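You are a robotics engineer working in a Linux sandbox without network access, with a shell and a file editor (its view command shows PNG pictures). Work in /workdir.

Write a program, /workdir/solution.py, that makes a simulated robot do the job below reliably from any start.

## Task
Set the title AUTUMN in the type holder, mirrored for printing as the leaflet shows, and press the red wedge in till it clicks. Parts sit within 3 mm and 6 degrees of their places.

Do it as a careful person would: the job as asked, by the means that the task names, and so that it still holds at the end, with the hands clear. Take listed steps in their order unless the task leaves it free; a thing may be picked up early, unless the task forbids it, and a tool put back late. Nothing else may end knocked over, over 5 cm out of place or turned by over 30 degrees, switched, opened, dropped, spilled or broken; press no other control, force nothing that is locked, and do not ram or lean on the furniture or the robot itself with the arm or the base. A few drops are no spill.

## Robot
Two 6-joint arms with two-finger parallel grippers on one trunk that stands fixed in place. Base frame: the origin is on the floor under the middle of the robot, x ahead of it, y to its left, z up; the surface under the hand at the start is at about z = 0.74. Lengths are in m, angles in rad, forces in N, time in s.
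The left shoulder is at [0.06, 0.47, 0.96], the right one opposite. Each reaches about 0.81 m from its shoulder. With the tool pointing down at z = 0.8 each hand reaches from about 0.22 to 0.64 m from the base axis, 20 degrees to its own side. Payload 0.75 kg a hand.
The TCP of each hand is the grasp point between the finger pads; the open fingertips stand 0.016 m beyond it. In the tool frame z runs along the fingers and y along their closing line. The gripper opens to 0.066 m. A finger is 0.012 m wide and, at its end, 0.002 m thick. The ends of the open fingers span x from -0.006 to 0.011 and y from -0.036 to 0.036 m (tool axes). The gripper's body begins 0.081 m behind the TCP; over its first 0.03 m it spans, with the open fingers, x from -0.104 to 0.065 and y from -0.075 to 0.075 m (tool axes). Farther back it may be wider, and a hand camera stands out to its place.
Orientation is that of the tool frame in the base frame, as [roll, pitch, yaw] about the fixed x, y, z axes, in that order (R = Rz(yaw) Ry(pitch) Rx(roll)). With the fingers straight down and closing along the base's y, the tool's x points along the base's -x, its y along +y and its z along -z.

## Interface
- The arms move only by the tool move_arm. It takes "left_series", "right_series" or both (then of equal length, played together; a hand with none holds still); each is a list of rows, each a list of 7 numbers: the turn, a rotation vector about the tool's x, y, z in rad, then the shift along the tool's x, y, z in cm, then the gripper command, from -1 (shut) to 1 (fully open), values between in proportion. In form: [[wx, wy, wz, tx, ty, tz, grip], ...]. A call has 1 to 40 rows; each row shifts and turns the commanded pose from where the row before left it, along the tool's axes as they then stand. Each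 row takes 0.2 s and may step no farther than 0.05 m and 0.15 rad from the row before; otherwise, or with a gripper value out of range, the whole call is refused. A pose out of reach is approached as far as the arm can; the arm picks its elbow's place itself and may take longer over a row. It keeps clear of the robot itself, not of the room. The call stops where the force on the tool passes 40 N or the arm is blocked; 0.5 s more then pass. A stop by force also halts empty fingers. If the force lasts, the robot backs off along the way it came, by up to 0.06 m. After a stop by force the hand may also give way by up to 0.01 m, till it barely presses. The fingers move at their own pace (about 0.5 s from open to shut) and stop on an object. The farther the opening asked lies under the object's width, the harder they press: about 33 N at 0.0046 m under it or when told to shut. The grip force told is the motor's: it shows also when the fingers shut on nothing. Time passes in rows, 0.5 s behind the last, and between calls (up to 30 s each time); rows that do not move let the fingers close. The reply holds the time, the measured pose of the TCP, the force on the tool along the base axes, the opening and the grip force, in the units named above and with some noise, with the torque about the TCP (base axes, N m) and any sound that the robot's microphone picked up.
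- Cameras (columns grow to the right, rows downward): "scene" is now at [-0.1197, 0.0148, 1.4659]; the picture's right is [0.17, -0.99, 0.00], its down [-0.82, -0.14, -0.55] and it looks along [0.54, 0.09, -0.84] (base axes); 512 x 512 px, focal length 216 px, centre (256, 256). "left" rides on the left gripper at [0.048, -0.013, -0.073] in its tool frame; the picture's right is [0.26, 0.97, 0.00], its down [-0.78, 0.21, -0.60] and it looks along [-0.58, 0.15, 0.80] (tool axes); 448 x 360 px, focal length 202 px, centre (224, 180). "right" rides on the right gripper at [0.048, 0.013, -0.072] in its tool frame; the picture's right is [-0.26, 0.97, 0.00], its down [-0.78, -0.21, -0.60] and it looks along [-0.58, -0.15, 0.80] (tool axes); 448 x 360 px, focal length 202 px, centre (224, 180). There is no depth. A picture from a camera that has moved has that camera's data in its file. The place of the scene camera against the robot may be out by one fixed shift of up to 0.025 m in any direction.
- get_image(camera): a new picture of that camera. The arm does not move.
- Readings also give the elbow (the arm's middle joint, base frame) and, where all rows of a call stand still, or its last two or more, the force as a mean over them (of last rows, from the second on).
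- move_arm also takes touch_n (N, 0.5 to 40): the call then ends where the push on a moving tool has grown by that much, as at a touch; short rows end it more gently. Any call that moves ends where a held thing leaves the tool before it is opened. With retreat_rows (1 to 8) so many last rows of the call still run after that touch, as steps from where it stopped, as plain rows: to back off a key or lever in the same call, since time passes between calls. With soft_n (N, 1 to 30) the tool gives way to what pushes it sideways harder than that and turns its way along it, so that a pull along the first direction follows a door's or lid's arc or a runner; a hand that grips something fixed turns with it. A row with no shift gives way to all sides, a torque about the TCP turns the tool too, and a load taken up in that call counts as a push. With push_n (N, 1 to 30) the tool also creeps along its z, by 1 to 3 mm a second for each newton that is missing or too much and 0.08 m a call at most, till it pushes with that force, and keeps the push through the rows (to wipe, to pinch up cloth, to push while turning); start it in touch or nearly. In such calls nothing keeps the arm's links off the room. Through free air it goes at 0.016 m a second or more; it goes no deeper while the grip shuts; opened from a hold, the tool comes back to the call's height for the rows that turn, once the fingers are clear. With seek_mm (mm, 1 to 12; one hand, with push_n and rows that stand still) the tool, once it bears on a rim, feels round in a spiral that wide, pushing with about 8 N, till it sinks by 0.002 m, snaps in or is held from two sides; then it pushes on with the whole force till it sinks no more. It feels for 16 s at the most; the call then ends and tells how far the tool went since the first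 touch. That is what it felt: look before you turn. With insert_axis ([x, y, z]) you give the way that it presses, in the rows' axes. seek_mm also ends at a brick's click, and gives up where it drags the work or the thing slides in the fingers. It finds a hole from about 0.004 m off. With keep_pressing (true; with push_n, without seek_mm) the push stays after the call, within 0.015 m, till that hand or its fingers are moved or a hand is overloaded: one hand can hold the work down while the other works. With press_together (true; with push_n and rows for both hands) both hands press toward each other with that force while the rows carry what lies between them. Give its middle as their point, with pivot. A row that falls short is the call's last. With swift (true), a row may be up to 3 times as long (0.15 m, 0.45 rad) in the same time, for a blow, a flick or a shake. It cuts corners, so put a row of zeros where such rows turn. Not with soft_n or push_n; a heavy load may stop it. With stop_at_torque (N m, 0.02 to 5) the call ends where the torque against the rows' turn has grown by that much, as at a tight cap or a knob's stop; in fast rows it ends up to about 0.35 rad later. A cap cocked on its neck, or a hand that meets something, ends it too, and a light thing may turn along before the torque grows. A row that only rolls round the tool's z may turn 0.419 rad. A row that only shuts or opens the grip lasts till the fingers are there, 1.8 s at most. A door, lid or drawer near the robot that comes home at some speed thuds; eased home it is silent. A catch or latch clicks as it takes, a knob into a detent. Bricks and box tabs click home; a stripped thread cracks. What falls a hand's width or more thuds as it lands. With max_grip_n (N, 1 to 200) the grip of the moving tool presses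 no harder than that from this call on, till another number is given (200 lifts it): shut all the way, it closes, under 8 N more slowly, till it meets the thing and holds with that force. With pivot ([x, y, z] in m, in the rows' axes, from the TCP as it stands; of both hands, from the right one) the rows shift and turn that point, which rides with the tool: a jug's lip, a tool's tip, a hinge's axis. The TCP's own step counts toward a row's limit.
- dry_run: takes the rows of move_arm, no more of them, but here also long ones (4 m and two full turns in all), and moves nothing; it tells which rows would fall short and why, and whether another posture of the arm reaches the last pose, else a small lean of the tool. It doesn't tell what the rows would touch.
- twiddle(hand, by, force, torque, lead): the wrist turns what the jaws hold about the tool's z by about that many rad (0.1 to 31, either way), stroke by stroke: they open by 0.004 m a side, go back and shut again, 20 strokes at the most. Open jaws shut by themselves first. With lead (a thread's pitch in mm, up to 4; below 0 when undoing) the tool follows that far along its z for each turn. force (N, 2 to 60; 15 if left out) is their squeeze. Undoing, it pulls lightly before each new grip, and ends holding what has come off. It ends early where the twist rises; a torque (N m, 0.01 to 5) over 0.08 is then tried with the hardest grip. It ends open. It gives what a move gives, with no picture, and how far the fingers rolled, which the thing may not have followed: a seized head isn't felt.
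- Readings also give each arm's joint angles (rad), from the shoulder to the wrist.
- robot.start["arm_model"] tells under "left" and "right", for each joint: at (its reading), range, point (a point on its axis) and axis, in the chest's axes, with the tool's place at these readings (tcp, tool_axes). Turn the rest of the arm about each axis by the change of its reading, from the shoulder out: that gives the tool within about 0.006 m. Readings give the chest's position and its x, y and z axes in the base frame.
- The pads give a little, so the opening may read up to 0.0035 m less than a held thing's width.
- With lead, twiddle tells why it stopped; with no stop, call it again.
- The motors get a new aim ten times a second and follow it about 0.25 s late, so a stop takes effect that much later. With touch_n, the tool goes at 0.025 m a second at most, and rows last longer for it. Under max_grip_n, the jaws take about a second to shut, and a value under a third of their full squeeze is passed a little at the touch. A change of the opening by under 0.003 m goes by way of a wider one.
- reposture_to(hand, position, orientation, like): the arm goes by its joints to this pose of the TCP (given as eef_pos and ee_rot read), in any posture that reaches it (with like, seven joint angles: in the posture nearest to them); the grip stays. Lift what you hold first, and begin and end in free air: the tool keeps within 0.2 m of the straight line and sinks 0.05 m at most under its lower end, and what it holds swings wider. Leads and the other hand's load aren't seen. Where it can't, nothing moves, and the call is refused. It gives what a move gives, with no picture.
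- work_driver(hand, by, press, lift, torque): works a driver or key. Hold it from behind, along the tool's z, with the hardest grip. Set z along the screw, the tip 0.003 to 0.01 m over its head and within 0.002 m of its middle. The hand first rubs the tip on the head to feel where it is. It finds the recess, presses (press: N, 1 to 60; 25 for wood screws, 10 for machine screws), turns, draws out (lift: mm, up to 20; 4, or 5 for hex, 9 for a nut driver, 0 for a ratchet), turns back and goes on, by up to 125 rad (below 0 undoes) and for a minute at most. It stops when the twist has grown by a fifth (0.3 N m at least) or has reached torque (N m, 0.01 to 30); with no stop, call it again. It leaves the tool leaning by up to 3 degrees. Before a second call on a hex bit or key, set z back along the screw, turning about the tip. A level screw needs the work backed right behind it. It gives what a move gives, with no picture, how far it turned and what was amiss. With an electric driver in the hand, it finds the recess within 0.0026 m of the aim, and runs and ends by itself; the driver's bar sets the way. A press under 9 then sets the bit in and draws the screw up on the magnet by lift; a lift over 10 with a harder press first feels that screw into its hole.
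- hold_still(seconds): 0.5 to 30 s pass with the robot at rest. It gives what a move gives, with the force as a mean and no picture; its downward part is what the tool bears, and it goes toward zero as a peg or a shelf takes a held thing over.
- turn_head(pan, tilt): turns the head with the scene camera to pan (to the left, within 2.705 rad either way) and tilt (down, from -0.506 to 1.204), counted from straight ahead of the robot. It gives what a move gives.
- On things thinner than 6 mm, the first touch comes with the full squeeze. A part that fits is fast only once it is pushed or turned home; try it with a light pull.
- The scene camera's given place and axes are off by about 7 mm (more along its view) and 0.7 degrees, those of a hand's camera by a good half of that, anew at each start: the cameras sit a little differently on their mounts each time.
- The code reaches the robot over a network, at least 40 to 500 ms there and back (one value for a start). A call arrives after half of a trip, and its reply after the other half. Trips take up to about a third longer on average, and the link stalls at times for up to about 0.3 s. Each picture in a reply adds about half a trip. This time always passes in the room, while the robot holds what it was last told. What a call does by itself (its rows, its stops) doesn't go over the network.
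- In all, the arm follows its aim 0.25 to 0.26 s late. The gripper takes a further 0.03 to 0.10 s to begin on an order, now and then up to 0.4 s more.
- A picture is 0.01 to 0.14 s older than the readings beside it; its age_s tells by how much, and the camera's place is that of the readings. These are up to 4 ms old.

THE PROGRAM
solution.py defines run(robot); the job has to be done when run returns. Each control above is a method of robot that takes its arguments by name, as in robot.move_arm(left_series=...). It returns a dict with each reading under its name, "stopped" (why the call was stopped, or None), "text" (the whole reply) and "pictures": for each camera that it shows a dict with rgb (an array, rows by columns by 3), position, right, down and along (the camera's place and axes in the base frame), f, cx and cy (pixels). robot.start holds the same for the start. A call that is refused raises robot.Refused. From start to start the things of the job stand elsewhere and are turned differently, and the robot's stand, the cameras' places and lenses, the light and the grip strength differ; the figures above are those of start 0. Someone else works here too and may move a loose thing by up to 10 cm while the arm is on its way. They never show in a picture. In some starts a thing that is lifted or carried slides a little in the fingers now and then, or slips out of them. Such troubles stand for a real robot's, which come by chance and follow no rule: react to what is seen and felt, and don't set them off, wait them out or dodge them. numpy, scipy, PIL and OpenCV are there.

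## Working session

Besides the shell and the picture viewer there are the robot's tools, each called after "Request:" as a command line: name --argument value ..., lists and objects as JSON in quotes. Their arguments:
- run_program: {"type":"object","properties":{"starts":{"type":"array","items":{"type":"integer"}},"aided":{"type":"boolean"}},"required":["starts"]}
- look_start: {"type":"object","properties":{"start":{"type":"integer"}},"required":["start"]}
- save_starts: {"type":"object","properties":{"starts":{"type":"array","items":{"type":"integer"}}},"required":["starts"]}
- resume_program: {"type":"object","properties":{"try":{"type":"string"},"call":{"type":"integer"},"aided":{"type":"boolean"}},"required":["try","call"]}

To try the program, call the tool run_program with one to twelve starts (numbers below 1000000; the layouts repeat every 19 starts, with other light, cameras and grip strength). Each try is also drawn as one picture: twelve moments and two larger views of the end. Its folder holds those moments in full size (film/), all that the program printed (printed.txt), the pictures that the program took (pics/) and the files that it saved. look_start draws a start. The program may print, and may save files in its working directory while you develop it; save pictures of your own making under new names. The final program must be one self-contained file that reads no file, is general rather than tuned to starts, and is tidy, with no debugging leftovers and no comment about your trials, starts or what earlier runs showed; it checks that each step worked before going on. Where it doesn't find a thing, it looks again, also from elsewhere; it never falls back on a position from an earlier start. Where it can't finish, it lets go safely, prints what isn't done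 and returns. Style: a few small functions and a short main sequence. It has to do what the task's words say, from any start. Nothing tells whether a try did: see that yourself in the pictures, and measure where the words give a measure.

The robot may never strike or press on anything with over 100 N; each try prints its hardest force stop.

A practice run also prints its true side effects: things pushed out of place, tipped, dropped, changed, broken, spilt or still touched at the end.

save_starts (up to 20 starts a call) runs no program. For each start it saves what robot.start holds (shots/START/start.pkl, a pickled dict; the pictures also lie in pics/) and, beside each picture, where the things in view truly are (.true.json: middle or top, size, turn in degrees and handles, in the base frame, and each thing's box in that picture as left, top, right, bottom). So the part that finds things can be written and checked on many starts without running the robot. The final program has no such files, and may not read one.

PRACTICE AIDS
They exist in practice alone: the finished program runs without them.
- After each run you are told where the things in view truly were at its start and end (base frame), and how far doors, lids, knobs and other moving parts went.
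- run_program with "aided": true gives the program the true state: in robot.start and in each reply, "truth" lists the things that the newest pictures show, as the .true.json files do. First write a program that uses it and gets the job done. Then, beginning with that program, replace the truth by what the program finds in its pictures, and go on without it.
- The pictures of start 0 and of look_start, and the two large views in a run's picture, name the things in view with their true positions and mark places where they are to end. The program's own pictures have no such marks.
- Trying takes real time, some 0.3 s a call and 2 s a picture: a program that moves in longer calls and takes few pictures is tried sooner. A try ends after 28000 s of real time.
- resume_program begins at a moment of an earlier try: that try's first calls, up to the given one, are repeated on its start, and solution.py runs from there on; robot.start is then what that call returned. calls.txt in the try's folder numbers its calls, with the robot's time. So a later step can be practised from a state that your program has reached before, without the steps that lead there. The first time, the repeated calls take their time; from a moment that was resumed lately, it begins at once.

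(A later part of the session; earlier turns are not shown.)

Request:
run_program --starts '[971150,675505,453792,206924,44147,550239,755638,78622,394555,37119,690884,208665]'

```text
start 971150: the program ran to its end; ended at 562 s after 282 calls; force stops 0; side effects: none; picture: runs/035_start971150/film.png
truly, at the start (base frame, m): type holder middle [0.481, -0.049, 0.753], turned -86.0 degrees; letter-a type block middle [0.381, -0.097, 0.752], turned -151.0 degrees; letter-u type block middle [0.5, -0.186, 0.752], turned 62.0 degrees; letter-t type block middle [0.387, -0.197, 0.752], turned 38.0 degrees; letter-u type block middle [0.372, 0.047, 0.752], turned 77.0 degrees; letter-m type block middle [0.302, -0.183, 0.752], turned 33.0 degrees; letter-n type block middle [0.341, 0.11, 0.752], turned -32.0 degrees; locking wedge middle [0.41, 0.169, 0.75], turned 99.0 degrees; stove pillar middle [0.346, -0.381, 0.773], turned -90.0 degrees; stove pillar middle [0.346, -0.427, 0.773], turned -90.0 degrees; tealight middle [0.486, -0.425, 0.747], turned -90.0 degrees; letter-v type block middle [0.381, -0.005, 0.752], turned -95.0 degrees; stove pillar middle [0.346, -0.473, 0.773], turned -90.0 degrees; pillar rack middle [0.346, -0.45, 0.746], turned -90.0 degrees; letter-w type block middle [0.326, -0.067, 0.752], turned -86.0 degrees; type leaflet middle [0.644, -0.055, 0.873], turned -88.0 degrees
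truly, at the end (base frame, m): type holder middle [0.481, -0.049, 0.753], turned -86.0 degrees; letter-a type block middle [0.487, -0.119, 0.766], turned -86.0 degrees; letter-u type block middle [0.484, -0.095, 0.766], turned -86.0 degrees; letter-t type block middle [0.483, -0.073, 0.766], turned -86.0 degrees; letter-u type block middle [0.481, -0.051, 0.766], turned -86.0 degrees; letter-m type block middle [0.479, -0.024, 0.766], turned -86.0 degrees; letter-n type block middle [0.477, 0.005, 0.766], turned -86.0 degrees; locking wedge middle [0.476, 0.027, 0.764], turned -86.0 degrees; stove pillar middle [0.346, -0.381, 0.773], turned -90.0 degrees; stove pillar middle [0.346, -0.427, 0.773], turned -90.0 degrees; stove pillar middle [0.346, -0.473, 0.773], turned -90.0 degrees; pillar rack middle [0.346, -0.45, 0.746], turned -90.0 degrees; seal handle middle [0.346, -0.519, 0.777], turned -90.0 degrees; tealight middle [0.486, -0.425, 0.747], turned -90.0 degrees; square seal head middle [0.361, -0.6, 0.75], turned -78.0 degrees; door lever middle [0.606, 0.411, 1.021], turned to -0.0 degrees (shut 0.0, open 40.0)
truly, parts that move: door lever turns from 0 (shut) to 40 (open) degrees: -0 at the start, -0 to -0 on the way, -0 at the end
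AUTUMN is set and the wedge has clicked in.

start 675505: the program ran to its end; ended at 726 s after 355 calls; force stops 0; side effects: none; picture: runs/035_start675505/film.png
truly, at the start (base frame, m): type holder middle [0.539, -0.045, 0.753], turned -94.0 degrees; letter-a type block middle [0.452, 0.051, 0.752], turned -21.0 degrees; letter-u type block middle [0.447, -0.057, 0.752], turned -85.0 degrees; letter-t type block middle [0.553, -0.239, 0.752], turned 165.0 degrees; letter-u type block middle [0.513, 0.151, 0.752], turned -163.0 degrees; letter-m type block middle [0.377, -0.125, 0.752], turned -133.0 degrees; letter-n type block middle [0.36, 0.065, 0.752], turned 128.0 degrees; locking wedge middle [0.489, -0.18, 0.75], turned -127.0 degrees; letter-w type block middle [0.376, -0.067, 0.752], turned -86.0 degrees; letter-v type block middle [0.431, -0.005, 0.752], turned -95.0 degrees; door lever middle [0.656, 0.411, 1.021], turned to -0.0 degrees (shut 0.0, open 40.0); stove pillar middle [0.396, -0.381, 0.773], turned -90.0 degrees; type leaflet middle [0.695, -0.079, 0.873], turned -91.0 degrees; stove pillar middle [0.396, -0.427, 0.773], turned -90.0 degrees; pillar rack middle [0.396, -0.45, 0.746], turned -90.0 degrees; stove pillar middle [0.396, -0.473, 0.773], turned -90.0 degrees
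truly, at the end (base frame, m): type holder middle [0.539, -0.045, 0.753], turned -94.0 degrees; letter-a type block middle [0.534, -0.116, 0.766], turned -94.0 degrees; letter-u type block middle [0.536, -0.092, 0.766], turned -94.0 degrees; letter-u type block middle [0.539, -0.048, 0.766], turned -94.0 degrees; letter-m type block middle [0.541, -0.021, 0.766], turned -94.0 degrees; letter-n type block middle [0.543, 0.008, 0.766], turned -94.0 degrees; locking wedge middle [0.544, 0.03, 0.764], turned 88.0 degrees; stove pillar middle [0.396, -0.381, 0.773], turned -90.0 degrees; stove pillar middle [0.396, -0.427, 0.773], turned -90.0 degrees; stove pillar middle [0.396, -0.473, 0.773], turned -90.0 degrees; pillar rack middle [0.396, -0.45, 0.746], turned -90.0 degrees; tealight middle [0.536, -0.425, 0.747], turned -90.0 degrees; square seal head middle [0.411, -0.6, 0.75], turned -78.0 degrees; letter-w type block middle [0.376, -0.067, 0.752], turned -86.0 degrees; sealing set board middle [0.516, -0.575, 0.747], turned -90.0 degrees; door lever middle [0.656, 0.411, 1.021], turned to -0.0 degrees (shut 0.0, open 40.0)
truly, parts that move: door lever turns from 0 (shut) to 40 (open) degrees: -0 at the start, -0 to -0 on the way, -0 at the end
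AUTUMN is set and the wedge has clicked in.

start 453792: the program ran to its end; ended at 715 s after 371 calls; force stops 0; side effects: none; picture: runs/035_start453792/film.png
truly, at the start (base frame, m): type holder middle [0.54, -0.119, 0.753], turned -89.0 degrees; letter-a type block middle [0.364, 0.052, 0.752], turned -61.0 degrees; letter-u type block middle [0.487, -0.318, 0.752], turned -120.0 degrees; letter-t type block middle [0.427, -0.28, 0.752], turned 60.0 degrees; letter-u type block middle [0.491, 0.03, 0.752], turned 99.0 degrees; letter-m type block middle [0.363, -0.334, 0.752], turned -143.0 degrees; letter-n type block middle [0.463, -0.108, 0.752], turned 0.0 degrees; locking wedge middle [0.553, 0.026, 0.75], turned -15.0 degrees; stove pillar middle [0.396, -0.431, 0.773], turned -90.0 degrees; stove pillar middle [0.396, -0.477, 0.773], turned -90.0 degrees; stove pillar middle [0.396, -0.523, 0.773], turned -90.0 degrees; pillar rack middle [0.396, -0.5, 0.746], turned -90.0 degrees; seal handle middle [0.396, -0.569, 0.777], turned -90.0 degrees; tealight middle [0.536, -0.475, 0.747], turned -90.0 degrees; letter-v type block middle [0.431, -0.055, 0.752], turned -95.0 degrees; letter-w type block middle [0.376, -0.117, 0.752], turned -86.0 degrees
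truly, at the end (base frame, m): type holder middle [0.54, -0.119, 0.753], turned -89.0 degrees; letter-a type block middle [0.541, -0.189, 0.766], turned -89.0 degrees; letter-u type block middle [0.54, -0.165, 0.766], turned -89.0 degrees; letter-t type block middle [0.54, -0.143, 0.766], turned -89.0 degrees; letter-u type block middle [0.539, -0.121, 0.766], turned -89.0 degrees; letter-m type block middle [0.539, -0.094, 0.766], turned -89.0 degrees; letter-n type block middle [0.539, -0.064, 0.766], turned -89.0 degrees; locking wedge middle [0.539, -0.043, 0.764], turned 90.0 degrees; stove pillar middle [0.396, -0.431, 0.773], turned -90.0 degrees; stove pillar middle [0.396, -0.477, 0.773], turned -90.0 degrees; pillar rack middle [0.396, -0.5, 0.746], turned -90.0 degrees; seal handle middle [0.396, -0.569, 0.777], turned -90.0 degrees; letter-w type block middle [0.376, -0.117, 0.752], turned -86.0 degrees; tealight middle [0.536, -0.475, 0.747], turned -90.0 degrees; door lever middle [0.656, 0.361, 1.021], turned to -0.0 degrees (shut 0.0, open 40.0); square seal head middle [0.411, -0.65, 0.75], turned -78.0 degrees
truly, parts that move: door lever turns from 0 (shut) to 40 (open) degrees: -0 at the start, -0 to -0 on the way, -0 at the end
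AUTUMN is set and the wedge has clicked in.

start 206924: the program ran to its end; ended at 794 s after 354 calls; force stops 0; side effects: none; picture: runs/035_start206924/film.png
truly, at the start (base frame, m): type holder middle [0.518, 0.031, 0.753], turned 74.0 degrees; letter-a type block middle [0.408, 0.177, 0.752], turned 81.0 degrees; letter-u type block middle [0.505, -0.167, 0.752], turned 156.0 degrees; letter-t type block middle [0.348, -0.089, 0.752], turned 6.0 degrees; letter-u type block middle [0.398, -0.093, 0.752], turned -95.0 degrees; letter-m type block middle [0.405, -0.178, 0.752], turned -157.0 degrees; letter-n type block middle [0.352, 0.143, 0.752], turned 113.0 degrees; locking wedge middle [0.452, -0.194, 0.75], turned -9.0 degrees; letter-v type block middle [0.431, 0.045, 0.752], turned -95.0 degrees; letter-w type block middle [0.376, -0.017, 0.752], turned -86.0 degrees; type leaflet middle [0.693, -0.012, 0.873], turned -90.0 degrees; stove pillar middle [0.396, -0.331, 0.773], turned -90.0 degrees; door lever middle [0.656, 0.461, 1.021], turned to -0.0 degrees (shut 0.0, open 40.0); stove pillar middle [0.396, -0.377, 0.773], turned -90.0 degrees
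truly, at the end (base frame, m): type holder middle [0.517, 0.031, 0.753], turned 75.0 degrees; letter-a type block middle [0.536, 0.099, 0.766], turned 75.0 degrees; letter-u type block middle [0.518, 0.034, 0.766], turned 75.0 degrees; letter-t type block middle [0.524, 0.055, 0.766], turned 75.0 degrees; letter-u type block middle [0.529, 0.076, 0.766], turned 75.0 degrees; letter-m type block middle [0.511, 0.007, 0.766], turned 75.0 degrees; letter-n type block middle [0.502, -0.021, 0.766], turned 75.0 degrees; locking wedge middle [0.497, -0.042, 0.764], turned -106.0 degrees; stove pillar middle [0.396, -0.377, 0.773], turned -90.0 degrees; stove pillar middle [0.396, -0.331, 0.773], turned -90.0 degrees; stove pillar middle [0.396, -0.423, 0.773], turned -90.0 degrees; seal handle middle [0.396, -0.469, 0.777], turned -90.0 degrees; pillar rack middle [0.396, -0.4, 0.746], turned -90.0 degrees; tealight middle [0.536, -0.375, 0.747], turned -90.0 degrees; sealing set board middle [0.516, -0.525, 0.747], turned -90.0 degrees; melting spoon middle [0.376, -0.664, 0.748], turned -90.0 degrees
truly, parts that move: door lever turns from 0 (shut) to 40 (open) degrees: -0 at the start, -0 to -0 on the way, -0 at the end
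AUTUMN is set and the wedge has clicked in.

start 44147: the program ran to its end; ended at 764 s after 373 calls; force stops 0; side effects: none; picture: runs/035_start44147/film.png
truly, at the start (base frame, m): type holder middle [0.511, -0.024, 0.753], turned -89.0 degrees; letter-a type block middle [0.485, 0.223, 0.752], turned 70.0 degrees; letter-u type block middle [0.471, 0.162, 0.752], turned -15.0 degrees; letter-t type block middle [0.361, 0.261, 0.752], turned -69.0 degrees; letter-u type block middle [0.535, 0.249, 0.752], turned -169.0 degrees; letter-m type block middle [0.51, -0.189, 0.752], turned -176.0 degrees; letter-n type block middle [0.41, 0.146, 0.752], turned 121.0 degrees; locking wedge middle [0.415, -0.058, 0.75], turned -173.0 degrees; letter-w type block middle [0.376, 0.033, 0.752], turned -86.0 degrees; letter-v type block middle [0.431, 0.095, 0.752], turned -95.0 degrees; stove pillar middle [0.396, -0.281, 0.773], turned -90.0 degrees; stove pillar middle [0.396, -0.327, 0.773], turned -90.0 degrees; type leaflet middle [0.689, 0.047, 0.873], turned -92.0 degrees; pillar rack middle [0.396, -0.35, 0.746], turned -90.0 degrees; stove pillar middle [0.396, -0.373, 0.773], turned -90.0 degrees; tealight middle [0.536, -0.325, 0.747], turned -90.0 degrees
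truly, at the end (base frame, m): type holder middle [0.511, -0.024, 0.753], turned -89.0 degrees; letter-a type block middle [0.513, -0.095, 0.766], turned -89.0 degrees; letter-u type block middle [0.512, -0.071, 0.766], turned -89.0 degrees; letter-t type block middle [0.512, -0.049, 0.766], turned -89.0 degrees; letter-u type block middle [0.511, -0.027, 0.766], turned -89.0 degrees; letter-m type block middle [0.511, 0.0, 0.766], turned -89.0 degrees; letter-n type block middle [0.51, 0.03, 0.766], turned -89.0 degrees; locking wedge middle [0.51, 0.051, 0.764], turned 92.0 degrees; seal handle middle [0.396, -0.419, 0.777], turned -90.0 degrees; stove pillar middle [0.396, -0.373, 0.773], turned -90.0 degrees; stove pillar middle [0.396, -0.327, 0.773], turned -90.0 degrees; stove pillar middle [0.396, -0.281, 0.773], turned -90.0 degrees; pillar rack middle [0.396, -0.35, 0.746], turned -90.0 degrees; square seal head middle [0.411, -0.5, 0.75], turned -78.0 degrees; tealight middle [0.536, -0.325, 0.747], turned -90.0 degrees; melting spoon middle [0.376, -0.614, 0.748], turned -90.0 degrees
truly, parts that move: door lever turns from 0 (shut) to 40 (open) degrees: -0 at the start, -0 to -0 on the way, -0 at the end
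AUTUMN is set and the wedge has clicked in.

start 550239: the program ran to its end; ended at 619 s after 284 calls; force stops 0; side effects: none; picture: runs/035_start550239/film.png
truly, at the start (base frame, m): type holder middle [0.491, -0.002, 0.753], turned -89.0 degrees; letter-a type block middle [0.404, 0.05, 0.752], turned 38.0 degrees; letter-u type block middle [0.381, -0.09, 0.752], turned -141.0 degrees; letter-t type block middle [0.453, -0.237, 0.752], turned 122.0 degrees; letter-u type block middle [0.298, -0.205, 0.752], turned 173.0 degrees; letter-m type block middle [0.381, -0.281, 0.752], turned -113.0 degrees; letter-n type block middle [0.33, 0.12, 0.752], turned -85.0 degrees; locking wedge middle [0.313, 0.054, 0.75], turned -152.0 degrees; letter-v type block middle [0.381, -0.005, 0.752], turned -95.0 degrees; letter-w type block middle [0.326, -0.067, 0.752], turned -86.0 degrees; stove pillar middle [0.346, -0.381, 0.773], turned -90.0 degrees; type leaflet middle [0.644, -0.038, 0.873], turned -92.0 degrees; stove pillar middle [0.346, -0.427, 0.773], turned -90.0 degrees; door lever middle [0.606, 0.411, 1.021], turned to -0.0 degrees (shut 0.0, open 40.0); stove pillar middle [0.346, -0.473, 0.773], turned -90.0 degrees; pillar rack middle [0.346, -0.45, 0.746], turned -90.0 degrees
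truly, at the end (base frame, m): type holder middle [0.491, -0.002, 0.753], turned -89.0 degrees; letter-a type block middle [0.493, -0.073, 0.766], turned -89.0 degrees; letter-u type block middle [0.492, -0.005, 0.766], turned -89.0 degrees; letter-t type block middle [0.492, -0.027, 0.766], turned -89.0 degrees; letter-u type block middle [0.492, -0.049, 0.766], turned -89.0 degrees; letter-m type block middle [0.491, 0.022, 0.766], turned -89.0 degrees; letter-n type block middle [0.491, 0.051, 0.766], turned -89.0 degrees; locking wedge middle [0.49, 0.073, 0.764], turned -89.0 degrees; stove pillar middle [0.346, -0.381, 0.773], turned -90.0 degrees; stove pillar middle [0.346, -0.427, 0.773], turned -90.0 degrees; stove pillar middle [0.346, -0.473, 0.773], turned -90.0 degrees; pillar rack middle [0.346, -0.45, 0.746], turned -90.0 degrees; seal handle middle [0.346, -0.519, 0.777], turned -90.0 degrees; tealight middle [0.486, -0.425, 0.747], turned -90.0 degrees; square seal head middle [0.361, -0.6, 0.75], turned -78.0 degrees; door lever middle [0.606, 0.411, 1.021], turned to -0.0 degrees (shut 0.0, open 40.0)
truly, parts that move: door lever turns from 0 (shut) to 40 (open) degrees: -0 at the start, -0 to -0 on the way, -0 at the end
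AUTUMN is set and the wedge has clicked in.

start 755638: the program ran to its end; ended at 575 s after 328 calls; force stops 0; side effects: none; picture: runs/035_start755638/film.png
truly, at the start (base frame, m): type holder middle [0.479, -0.117, 0.753], turned -99.0 degrees; letter-a type block middle [0.294, 0.111, 0.752], turned -6.0 degrees; letter-u type block middle [0.33, -0.254, 0.752], turned -68.0 degrees; letter-t type block middle [0.392, 0.037, 0.752], turned 29.0 degrees; letter-u type block middle [0.462, 0.084, 0.752], turned 126.0 degrees; letter-m type block middle [0.436, -0.312, 0.752], turned 16.0 degrees; letter-n type block middle [0.343, 0.03, 0.752], turned 1.0 degrees; locking wedge middle [0.42, 0.117, 0.75], turned -174.0 degrees; letter-v type block middle [0.381, -0.055, 0.752], turned -95.0 degrees; letter-w type block middle [0.326, -0.117, 0.752], turned -86.0 degrees; stove pillar middle [0.346, -0.431, 0.773], turned -90.0 degrees; type leaflet middle [0.645, -0.095, 0.873], turned -90.0 degrees; stove pillar middle [0.346, -0.477, 0.773], turned -90.0 degrees; door lever middle [0.606, 0.362, 1.021], turned to -0.0 degrees (shut 0.0, open 40.0); stove pillar middle [0.346, -0.523, 0.773], turned -90.0 degrees; pillar rack middle [0.346, -0.5, 0.746], turned -90.0 degrees
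truly, at the end (base frame, m): type holder middle [0.479, -0.117, 0.753], turned -99.0 degrees; letter-a type block middle [0.468, -0.187, 0.766], turned -99.0 degrees; letter-u type block middle [0.471, -0.163, 0.766], turned -99.0 degrees; letter-t type block middle [0.475, -0.141, 0.766], turned -99.0 degrees; letter-u type block middle [0.478, -0.119, 0.766], turned -99.0 degrees; letter-m type block middle [0.483, -0.093, 0.766], turned -99.0 degrees; letter-n type block middle [0.487, -0.064, 0.766], turned -99.0 degrees; locking wedge middle [0.491, -0.042, 0.764], turned 81.0 degrees; stove pillar middle [0.346, -0.431, 0.773], turned -90.0 degrees; stove pillar middle [0.346, -0.477, 0.773], turned -90.0 degrees; stove pillar middle [0.346, -0.523, 0.773], turned -90.0 degrees; pillar rack middle [0.346, -0.5, 0.746], turned -90.0 degrees; seal handle middle [0.346, -0.569, 0.777], turned -90.0 degrees; tealight middle [0.486, -0.475, 0.747], turned -90.0 degrees; letter-w type block middle [0.326, -0.117, 0.752], turned -86.0 degrees; door lever middle [0.606, 0.362, 1.021], turned to -0.0 degrees (shut 0.0, open 40.0)
truly, parts that move: door lever turns from 0 (shut) to 40 (open) degrees: -0 at the start, -0 to -0 on the way, -0 at the end; door turns from 0 (shut) to 100 (open) degrees: 0 at the start, 0 to 0 on the way, 0 at the end
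AUTUMN is set and the wedge has clicked in.

start 78622: the program ran to its end; ended at 824 s after 359 calls; force stops 0; side effects: none; picture: runs/035_start78622/film.png
truly, at the start (base frame, m): type holder middle [0.494, -0.007, 0.753], turned -90.0 degrees; letter-a type block middle [0.45, 0.27, 0.752], turned 141.0 degrees; letter-u type block middle [0.356, -0.21, 0.752], turned -26.0 degrees; letter-t type block middle [0.354, -0.146, 0.752], turned -127.0 degrees; letter-u type block middle [0.322, -0.03, 0.752], turned -39.0 degrees; letter-m type block middle [0.486, -0.167, 0.752], turned -175.0 degrees; letter-n type block middle [0.474, 0.183, 0.752], turned 28.0 degrees; locking wedge middle [0.312, 0.091, 0.75], turned 79.0 degrees; stove pillar middle [0.346, -0.281, 0.773], turned -90.0 degrees; stove pillar middle [0.346, -0.327, 0.773], turned -90.0 degrees; letter-w type block middle [0.326, 0.033, 0.752], turned -86.0 degrees; stove pillar middle [0.346, -0.373, 0.773], turned -90.0 degrees; pillar rack middle [0.346, -0.35, 0.746], turned -90.0 degrees; letter-v type block middle [0.381, 0.095, 0.752], turned -95.0 degrees; tealight middle [0.486, -0.325, 0.747], turned -90.0 degrees; seal handle middle [0.346, -0.419, 0.777], turned -90.0 degrees
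truly, at the end (base frame, m): type holder middle [0.494, -0.007, 0.753], turned -90.0 degrees; letter-a type block middle [0.494, -0.078, 0.766], turned -90.0 degrees; letter-u type block middle [0.494, -0.009, 0.766], turned -90.0 degrees; letter-t type block middle [0.494, -0.031, 0.766], turned -90.0 degrees; letter-u type block middle [0.494, -0.054, 0.766], turned -90.0 degrees; letter-m type block middle [0.494, 0.018, 0.766], turned -90.0 degrees; letter-n type block middle [0.495, 0.047, 0.766], turned -90.0 degrees; locking wedge middle [0.495, 0.069, 0.764], turned -89.0 degrees; seal handle middle [0.346, -0.419, 0.777], turned -90.0 degrees; stove pillar middle [0.346, -0.373, 0.773], turned -90.0 degrees; stove pillar middle [0.346, -0.327, 0.773], turned -90.0 degrees; stove pillar middle [0.346, -0.281, 0.773], turned -90.0 degrees; pillar rack middle [0.346, -0.35, 0.746], turned -90.0 degrees; square seal head middle [0.361, -0.5, 0.75], turned -78.0 degrees; tealight middle [0.486, -0.325, 0.747], turned -90.0 degrees; sealing set board middle [0.466, -0.475, 0.747], turned -90.0 degrees
Setback: the M isn't where it was.
AUTUMN is set and the wedge has clicked in.

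start 394555: the program ran to its end; ended at 671 s after 328 calls; force stops 0; side effects: none; picture: runs/035_start394555/film.png
truly, at the start (base frame, m): type holder middle [0.408, -0.037, 0.753], turned 89.0 degrees; letter-a type block middle [0.303, 0.131, 0.752], turned 41.0 degrees; letter-u type block middle [0.435, -0.222, 0.752], turned -142.0 degrees; letter-t type block middle [0.381, -0.194, 0.752], turned -102.0 degrees; letter-u type block middle [0.384, -0.268, 0.752], turned 23.0 degrees; letter-m type block middle [0.285, -0.203, 0.752], turned -161.0 degrees; letter-n type block middle [0.427, 0.131, 0.752], turned -122.0 degrees; locking wedge middle [0.333, 0.061, 0.75], turned -98.0 degrees; letter-v type block middle [0.331, -0.005, 0.752], turned -95.0 degrees; stove pillar middle [0.296, -0.381, 0.773], turned -90.0 degrees; tealight middle [0.436, -0.425, 0.747], turned -90.0 degrees; stove pillar middle [0.296, -0.427, 0.773], turned -90.0 degrees; letter-w type block middle [0.276, -0.067, 0.752], turned -86.0 degrees; stove pillar middle [0.296, -0.473, 0.773], turned -90.0 degrees; type leaflet middle [0.597, -0.126, 0.873], turned -89.0 degrees; seal handle middle [0.296, -0.519, 0.777], turned -90.0 degrees
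truly, at the end (base frame, m): type holder middle [0.408, -0.037, 0.753], turned 89.0 degrees; letter-a type block middle [0.409, 0.034, 0.766], turned 89.0 degrees; letter-u type block middle [0.408, 0.01, 0.766], turned 89.0 degrees; letter-t type block middle [0.409, -0.012, 0.766], turned 89.0 degrees; letter-u type block middle [0.408, -0.034, 0.766], turned 89.0 degrees; letter-m type block middle [0.407, -0.062, 0.766], turned 89.0 degrees; letter-n type block middle [0.408, -0.091, 0.766], turned 90.0 degrees; locking wedge middle [0.407, -0.113, 0.764], turned -91.0 degrees; stove pillar middle [0.296, -0.381, 0.773], turned -90.0 degrees; stove pillar middle [0.296, -0.427, 0.773], turned -90.0 degrees; stove pillar middle [0.296, -0.473, 0.773], turned -90.0 degrees; pillar rack middle [0.296, -0.45, 0.746], turned -90.0 degrees; seal handle middle [0.296, -0.519, 0.777], turned -90.0 degrees; tealight middle [0.436, -0.425, 0.747], turned -90.0 degrees; door lever middle [0.556, 0.411, 1.021], turned to -0.0 degrees (shut 0.0, open 40.0); square seal head middle [0.311, -0.6, 0.75], turned -78.0 degrees
truly, parts that move: door turns from 0 (shut) to 100 (open) degrees: 0 at the start, 0 to 0 on the way, 0 at the end; door lever turns from 0 (shut) to 40 (open) degrees: -0 at the start, -0 to -0 on the way, -0 at the end
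AUTUMN is set and the wedge has clicked in.

start 37119: the program ran to its end; ended at 653 s after 353 calls; force stops 0; side effects: none; picture: runs/035_start37119/film.png
truly, at the start (base frame, m): type holder middle [0.48, 0.098, 0.753], turned -95.0 degrees; letter-a type block middle [0.324, 0.2, 0.752], turned 65.0 degrees; letter-u type block middle [0.303, -0.101, 0.752], turned -32.0 degrees; letter-t type block middle [0.402, 0.01, 0.752], turned -142.0 degrees; letter-u type block middle [0.435, -0.223, 0.752], turned -16.0 degrees; letter-m type block middle [0.449, -0.158, 0.752], turned 115.0 degrees; letter-n type block middle [0.455, 0.246, 0.752], turned 82.0 degrees; locking wedge middle [0.336, 0.278, 0.75], turned 147.0 degrees; stove pillar middle [0.346, -0.281, 0.773], turned -90.0 degrees; letter-w type block middle [0.326, 0.033, 0.752], turned -86.0 degrees; stove pillar middle [0.346, -0.327, 0.773], turned -90.0 degrees; letter-v type block middle [0.381, 0.095, 0.752], turned -95.0 degrees; stove pillar middle [0.346, -0.373, 0.773], turned -90.0 degrees; pillar rack middle [0.346, -0.35, 0.746], turned -90.0 degrees; tealight middle [0.486, -0.325, 0.747], turned -90.0 degrees; seal handle middle [0.346, -0.419, 0.777], turned -90.0 degrees
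truly, at the end (base frame, m): type holder middle [0.48, 0.098, 0.753], turned -95.0 degrees; letter-a type block middle [0.474, 0.028, 0.766], turned -95.0 degrees; letter-u type block middle [0.476, 0.052, 0.766], turned -95.0 degrees; letter-t type block middle [0.478, 0.074, 0.766], turned -95.0 degrees; letter-u type block middle [0.48, 0.095, 0.766], turned -95.0 degrees; letter-m type block middle [0.483, 0.122, 0.766], turned -95.0 degrees; letter-n type block middle [0.485, 0.151, 0.766], turned -95.0 degrees; stove pillar middle [0.346, -0.327, 0.773], turned -90.0 degrees; stove pillar middle [0.346, -0.373, 0.773], turned -90.0 degrees; seal handle middle [0.346, -0.419, 0.777], turned -90.0 degrees; stove pillar middle [0.346, -0.281, 0.773], turned -90.0 degrees; pillar rack middle [0.346, -0.35, 0.746], turned -90.0 degrees; square seal head middle [0.361, -0.5, 0.75], turned -78.0 degrees; tealight middle [0.486, -0.325, 0.747], turned -90.0 degrees; sealing set board middle [0.466, -0.475, 0.747], turned -90.0 degrees; melting spoon middle [0.326, -0.614, 0.748], turned -90.0 degrees
AUTUMN is set and the wedge has clicked in.

start 690884: the program ran to its end; ended at 477 s after 263 calls; force stops 0; side effects: none; picture: runs/035_start690884/film.png
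truly, at the start (base frame, m): type holder middle [0.444, 0.094, 0.753], turned -88.0 degrees; letter-a type block middle [0.341, 0.198, 0.752], turned 145.0 degrees; letter-u type block middle [0.329, 0.0, 0.752], turned 156.0 degrees; letter-t type block middle [0.424, -0.117, 0.752], turned 152.0 degrees; letter-u type block middle [0.499, 0.29, 0.752], turned 112.0 degrees; letter-m type block middle [0.351, -0.097, 0.752], turned 115.0 degrees; letter-n type block middle [0.37, 0.253, 0.752], turned 33.0 degrees; locking wedge middle [0.43, 0.243, 0.75], turned -152.0 degrees; letter-w type block middle [0.326, 0.083, 0.752], turned -86.0 degrees; stove pillar middle [0.346, -0.231, 0.773], turned -90.0 degrees; letter-v type block middle [0.381, 0.145, 0.752], turned -95.0 degrees; stove pillar middle [0.346, -0.277, 0.773], turned -90.0 degrees; type leaflet middle [0.627, 0.046, 0.873], turned -90.0 degrees; stove pillar middle [0.346, -0.323, 0.773], turned -90.0 degrees; pillar rack middle [0.346, -0.3, 0.746], turned -90.0 degrees; tealight middle [0.486, -0.275, 0.747], turned -90.0 degrees
truly, at the end (base frame, m): type holder middle [0.444, 0.094, 0.753], turned -88.0 degrees; letter-a type block middle [0.447, 0.024, 0.766], turned -88.0 degrees; letter-u type block middle [0.446, 0.048, 0.766], turned -88.0 degrees; letter-t type block middle [0.445, 0.07, 0.766], turned -88.0 degrees; letter-u type block middle [0.444, 0.092, 0.766], turned -88.0 degrees; letter-m type block middle [0.443, 0.119, 0.766], turned -88.0 degrees; letter-n type block middle [0.441, 0.148, 0.766], turned -87.0 degrees; locking wedge middle [0.441, 0.17, 0.764], turned 93.0 degrees; seal handle middle [0.346, -0.369, 0.777], turned -90.0 degrees; stove pillar middle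 [0.346, -0.323, 0.773], turned -90.0 degrees; stove pillar middle [0.346, -0.277, 0.773], turned -90.0 degrees; pillar rack middle [0.346, -0.3, 0.746], turned -90.0 degrees; stove pillar middle [0.346, -0.231, 0.773], turned -90.0 degrees; square seal head middle [0.361, -0.45, 0.75], turned -78.0 degrees; melting spoon middle [0.326, -0.564, 0.748], turned -90.0 degrees; sealing set board middle [0.466, -0.425, 0.747], turned -90.0 degrees
AUTUMN is set and the wedge has clicked in.

start 208665: the program ran to its end; ended at 506 s after 275 calls; force stops 0; side effects: none; picture: runs/035_start208665/film.png
truly, at the start (base frame, m): type holder middle [0.477, 0.04, 0.753], turned -103.0 degrees; letter-a type block middle [0.296, 0.1, 0.752], turned -161.0 degrees; letter-u type block middle [0.474, -0.196, 0.752], turned -35.0 degrees; letter-t type block middle [0.472, -0.12, 0.752], turned -102.0 degrees; letter-u type block middle [0.36, -0.105, 0.752], turned 43.0 degrees; letter-m type block middle [0.304, -0.043, 0.752], turned -38.0 degrees; letter-n type block middle [0.379, 0.023, 0.752], turned -48.0 degrees; locking wedge middle [0.442, 0.193, 0.75], turned -93.0 degrees; letter-v type block middle [0.381, 0.095, 0.752], turned -95.0 degrees; letter-w type block middle [0.326, 0.033, 0.752], turned -86.0 degrees; stove pillar middle [0.346, -0.281, 0.773], turned -90.0 degrees; stove pillar middle [0.346, -0.327, 0.773], turned -90.0 degrees; stove pillar middle [0.346, -0.373, 0.773], turned -90.0 degrees; type leaflet middle [0.645, 0.055, 0.873], turned -90.0 degrees; pillar rack middle [0.346, -0.35, 0.746], turned -90.0 degrees; seal handle middle [0.346, -0.419, 0.777], turned -90.0 degrees
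truly, at the end (base frame, m): type holder middle [0.477, 0.04, 0.753], turned -103.0 degrees; letter-a type block middle [0.461, -0.029, 0.766], turned -103.0 degrees; letter-u type block middle [0.477, 0.037, 0.766], turned -103.0 degrees; letter-t type block middle [0.472, 0.016, 0.766], turned -103.0 degrees; letter-u type block middle [0.466, -0.006, 0.766], turned -103.0 degrees; letter-m type block middle [0.483, 0.063, 0.766], turned -103.0 degrees; letter-n type block middle [0.49, 0.092, 0.766], turned -103.0 degrees; locking wedge middle [0.494, 0.113, 0.764], turned 76.0 degrees; seal handle middle [0.346, -0.419, 0.777], turned -90.0 degrees; stove pillar middle [0.346, -0.373, 0.773], turned -90.0 degrees; stove pillar middle [0.346, -0.327, 0.773], turned -90.0 degrees; stove pillar middle [0.346, -0.281, 0.773], turned -90.0 degrees; pillar rack middle [0.346, -0.35, 0.746], turned -90.0 degrees; square seal head middle [0.361, -0.5, 0.75], turned -78.0 degrees; tealight middle [0.486, -0.325, 0.747], turned -90.0 degrees; sealing set board middle [0.466, -0.475, 0.747], turned -90.0 degrees
truly, parts that move: door lever turns from 0 (shut) to 40 (open) degrees: -0 at the start, -0 to -0 on the way, -0 at the end
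AUTUMN is set and the wedge has clicked in.
```

```bash
cd /workdir; for s in 675505 37119; do ls runs/035_start$s; ls runs/035_start$s/pics | tail -6; ls runs/035_start$s/film | tail -5; tail -8 runs/035_start$s/calls.txt | cut -c1-250; done
```

```text
calls.txt
film
film.png
pics
printed.txt
solution.py
386_left.json
386_left.png
396_left.json
396_left.png
399_left.json
399_left.png
07_277s.png
08_352s.png
09_438s.png
10_579s.png
11_726s.png
348 699.9 s move_arm
349 703.4 s move_arm
350 703.6 s get_image
351 713.0 s move_arm
352 715.9 s move_arm
353 716.1 s get_image
354 725.1 s move_arm
355 726.0 s move_arm
calls.txt
film
film.png
pics
printed.txt
solution.py
377_left.json
377_left.png
392_left.json
392_left.png
395_left.json
395_left.png
07_264s.png
08_340s.png
09_450s.png
10_556s.png
11_653s.png
346 624.4 s move_arm
347 628.7 s move_arm
348 628.8 s get_image
349 638.5 s move_arm
350 641.6 s move_arm
351 641.8 s get_image
352 650.9 s move_arm
353 652.9 s move_arm
```

View /workdir/runs/035_start37119/film.png

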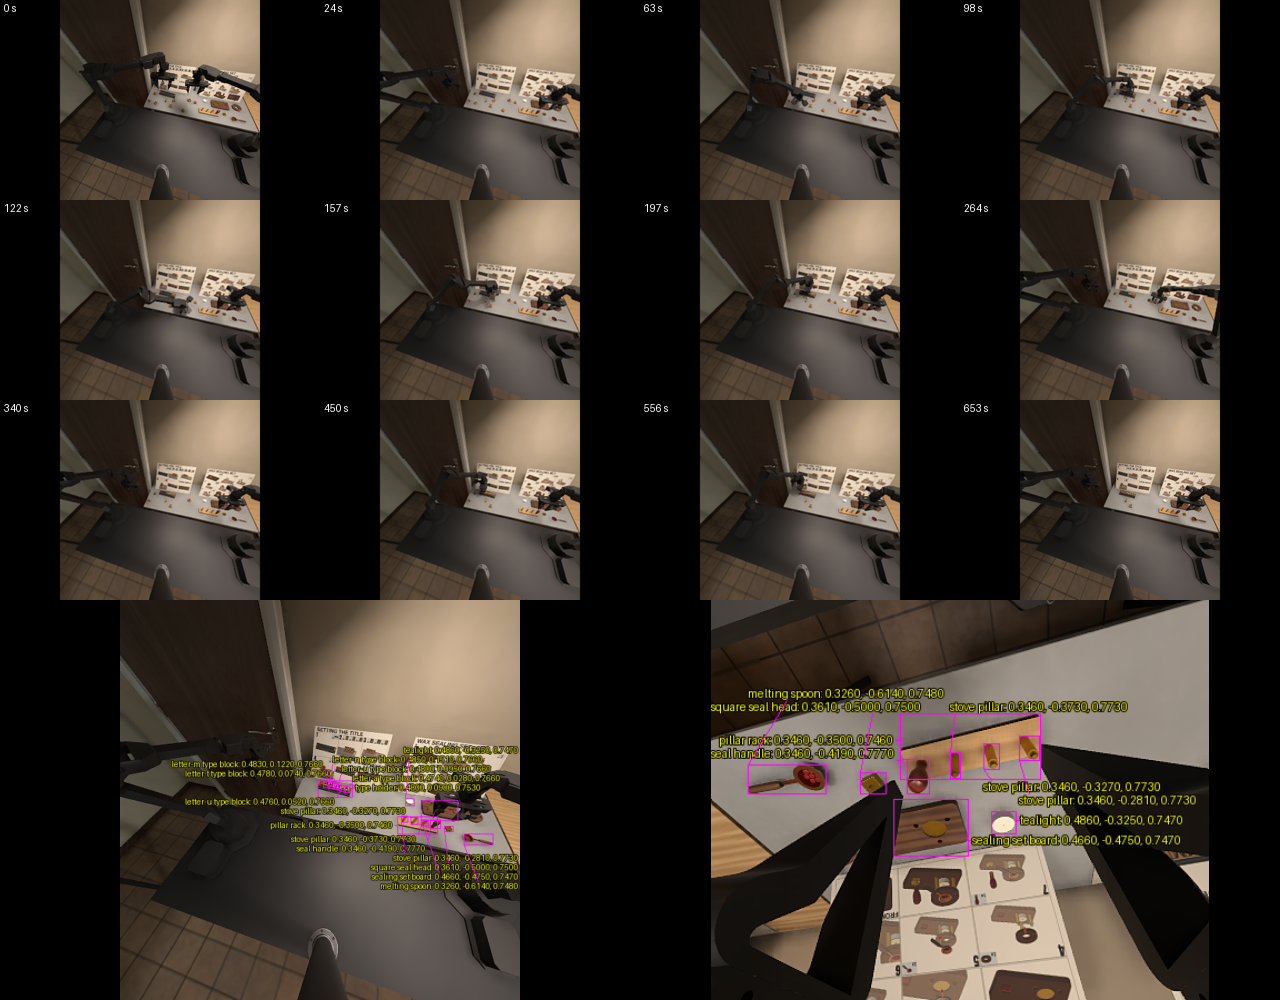

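View /workdir/runs/035_start675505/film.png

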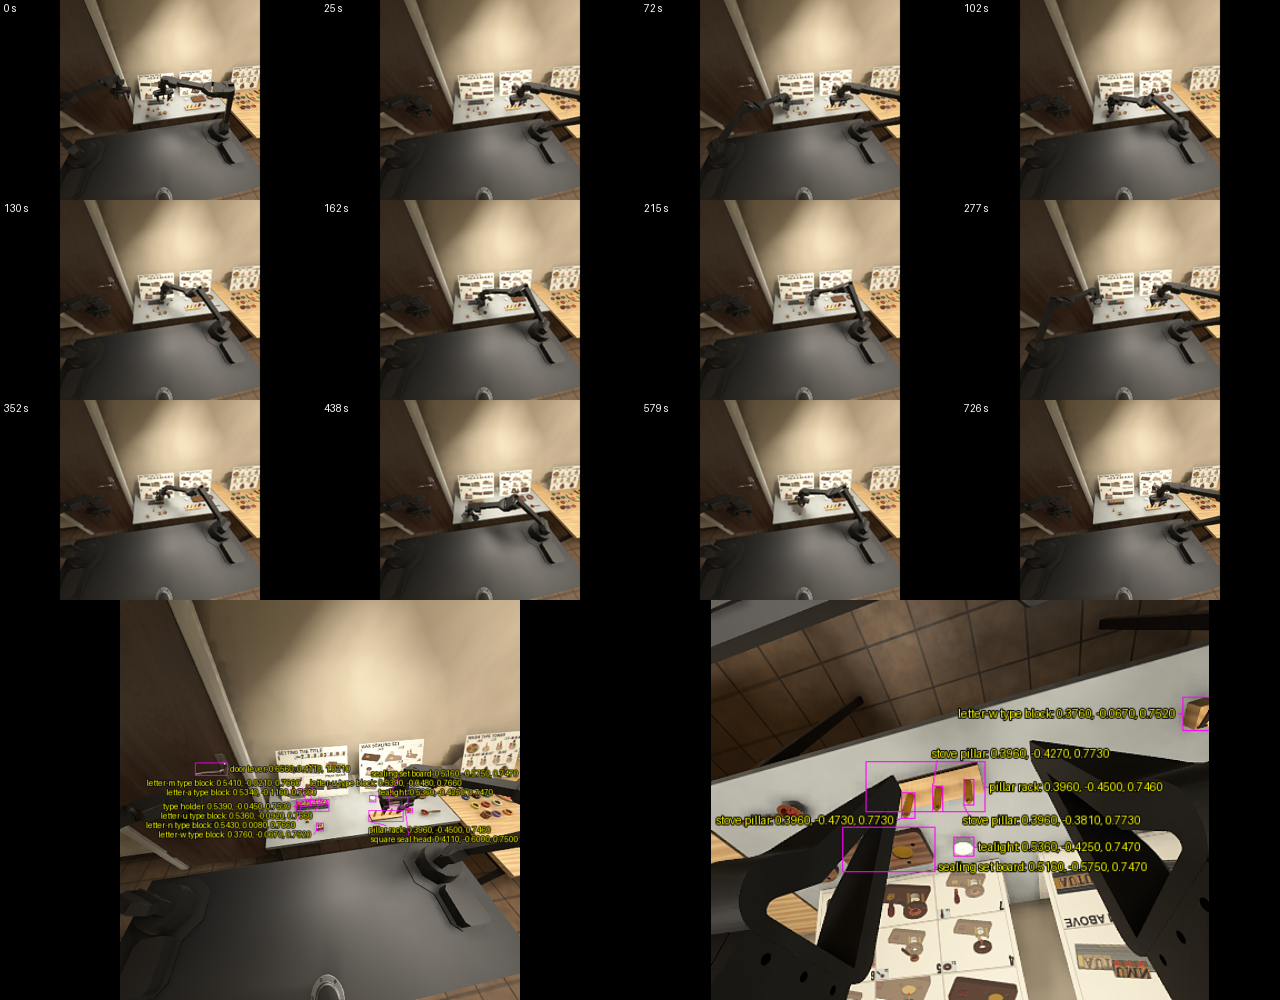

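```bash
cd /workdir; cat > dev/last.py <<'E'
import sys,glob,cv2,numpy as np,os
run=sys.argv[1]
tiles=[]
for d in sorted(glob.glob(f'runs/{run}_start*')):
    p=[f for f in sorted(glob.glob(d+'/pics/*.png')) if 'scene' not in f][-1]
    im=cv2.imread(p)
    im=cv2.resize(im[0:260,64:384],None,fx=1.5,fy=1.5,interpolation=cv2.INTER_CUBIC)
    cv2.putText(im,d.split('start')[1]+' '+os.path.basename(p),(4,16),0,0.55,(0,255,255),2)
    tiles.append(im)
while len(tiles)%4: tiles.append(tiles[0]*0)
cv2.imwrite(f'dev/last_{run}.png',np.vstack([np.hstack(tiles[i:i+4]) for i in range(0,len(tiles),4)]))
E
python dev/last.py 035; grep -i -h -c "heard\|snap" runs/035_start*/calls.txt; head -5 runs/035_start37119/calls.txt
```

```text
0
0
0
0
0
0
0
0
0
0
0
0
1 5.1 s move_arm
2 7.8 s move_arm
3 7.9 s get_image
4 10.2 s move_arm
5 10.4 s get_image
```

View /workdir/dev/last_035.png

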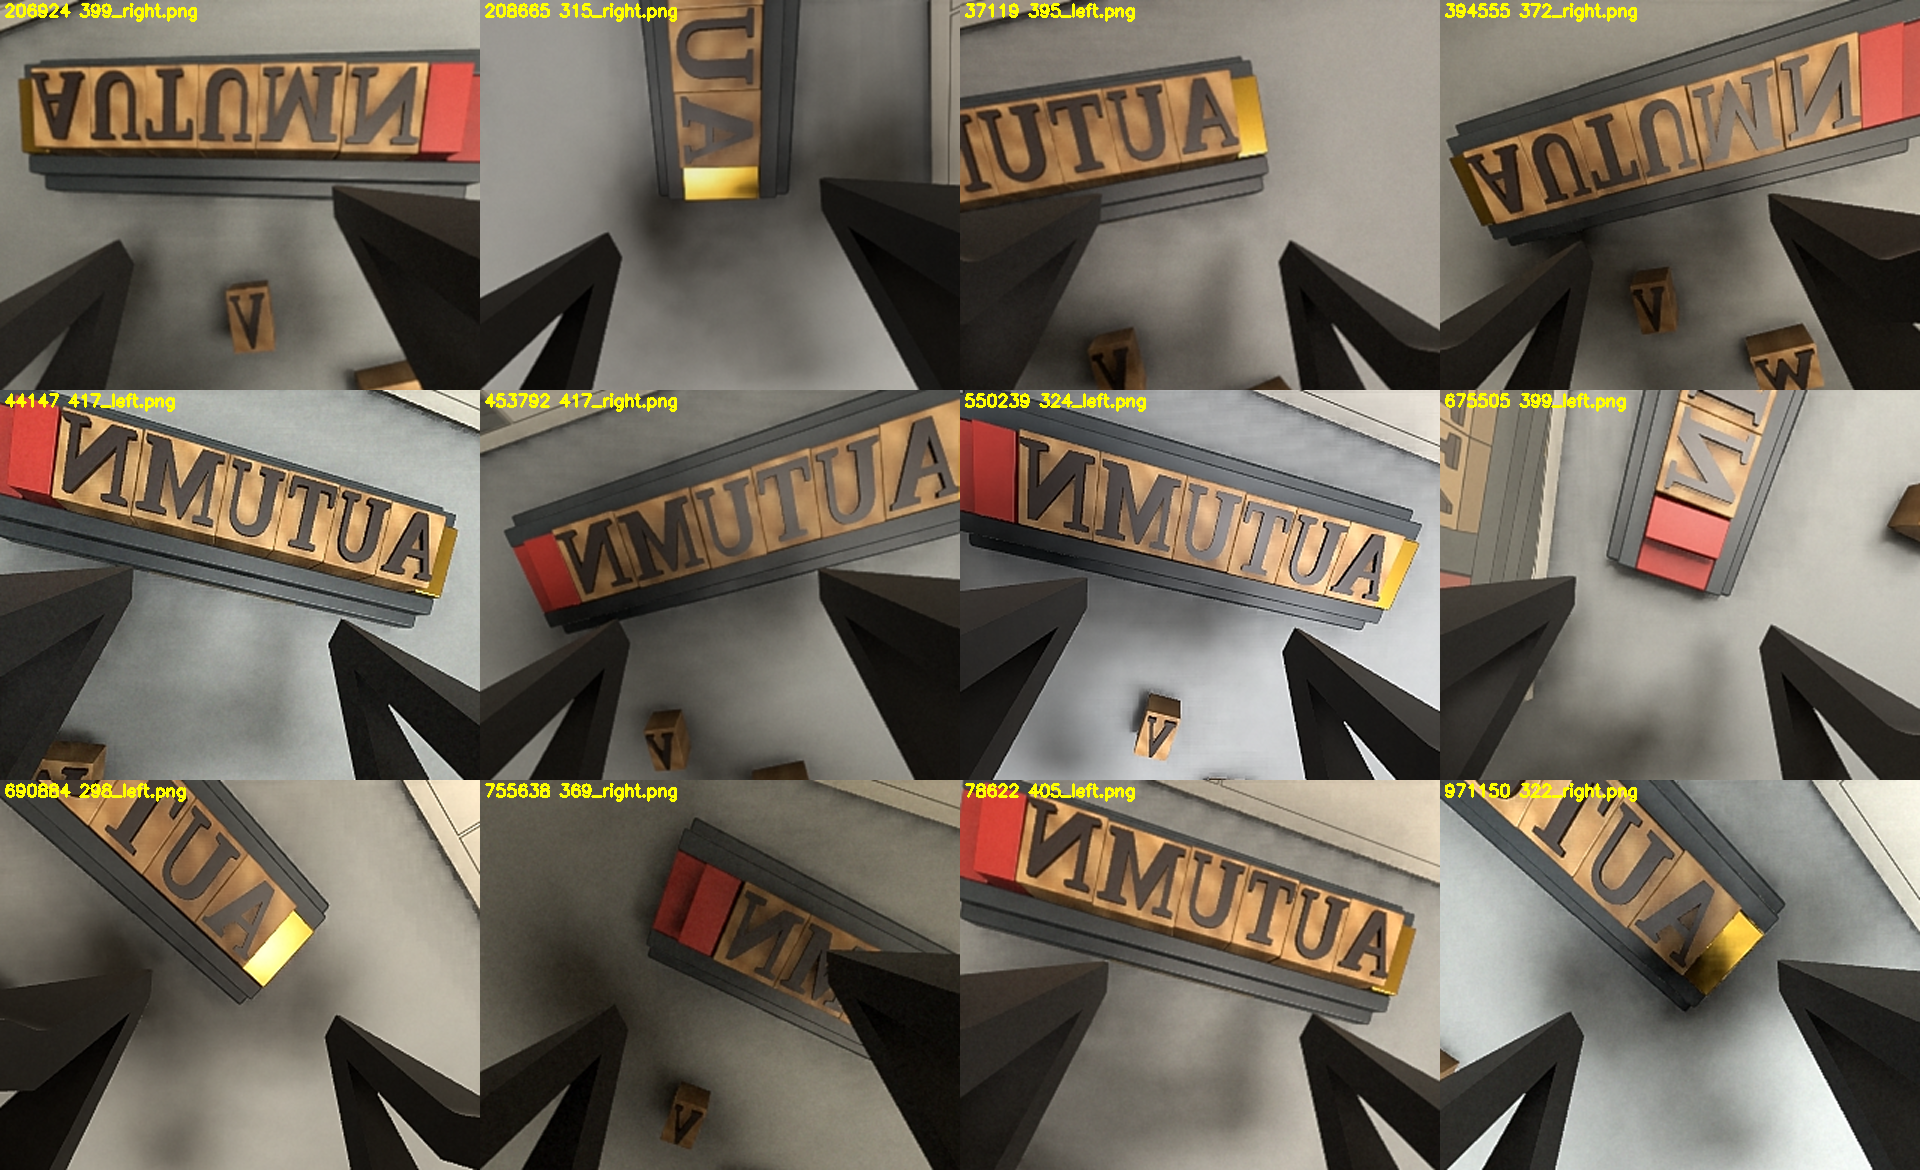

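```bash
cd /workdir; python - <<'E'
import glob,cv2,numpy as np,os
rows=[]
for s in (37119,675505):
    ps=[f for f in sorted(glob.glob(f'runs/035_start{s}/pics/*.png')) if 'scene' not in f][-3:]
    r=[]
    for p in ps:
        im=cv2.resize(cv2.imread(p),None,fx=1.4,fy=1.4,interpolation=cv2.INTER_CUBIC)
        cv2.putText(im,f'{s} '+os.path.basename(p),(4,16),0,0.55,(0,255,255),2); r.append(im)
    rows.append(np.hstack(r))
cv2.imwrite('dev/chk035.png',np.vstack(rows))
E
```

```text
(no output)
```

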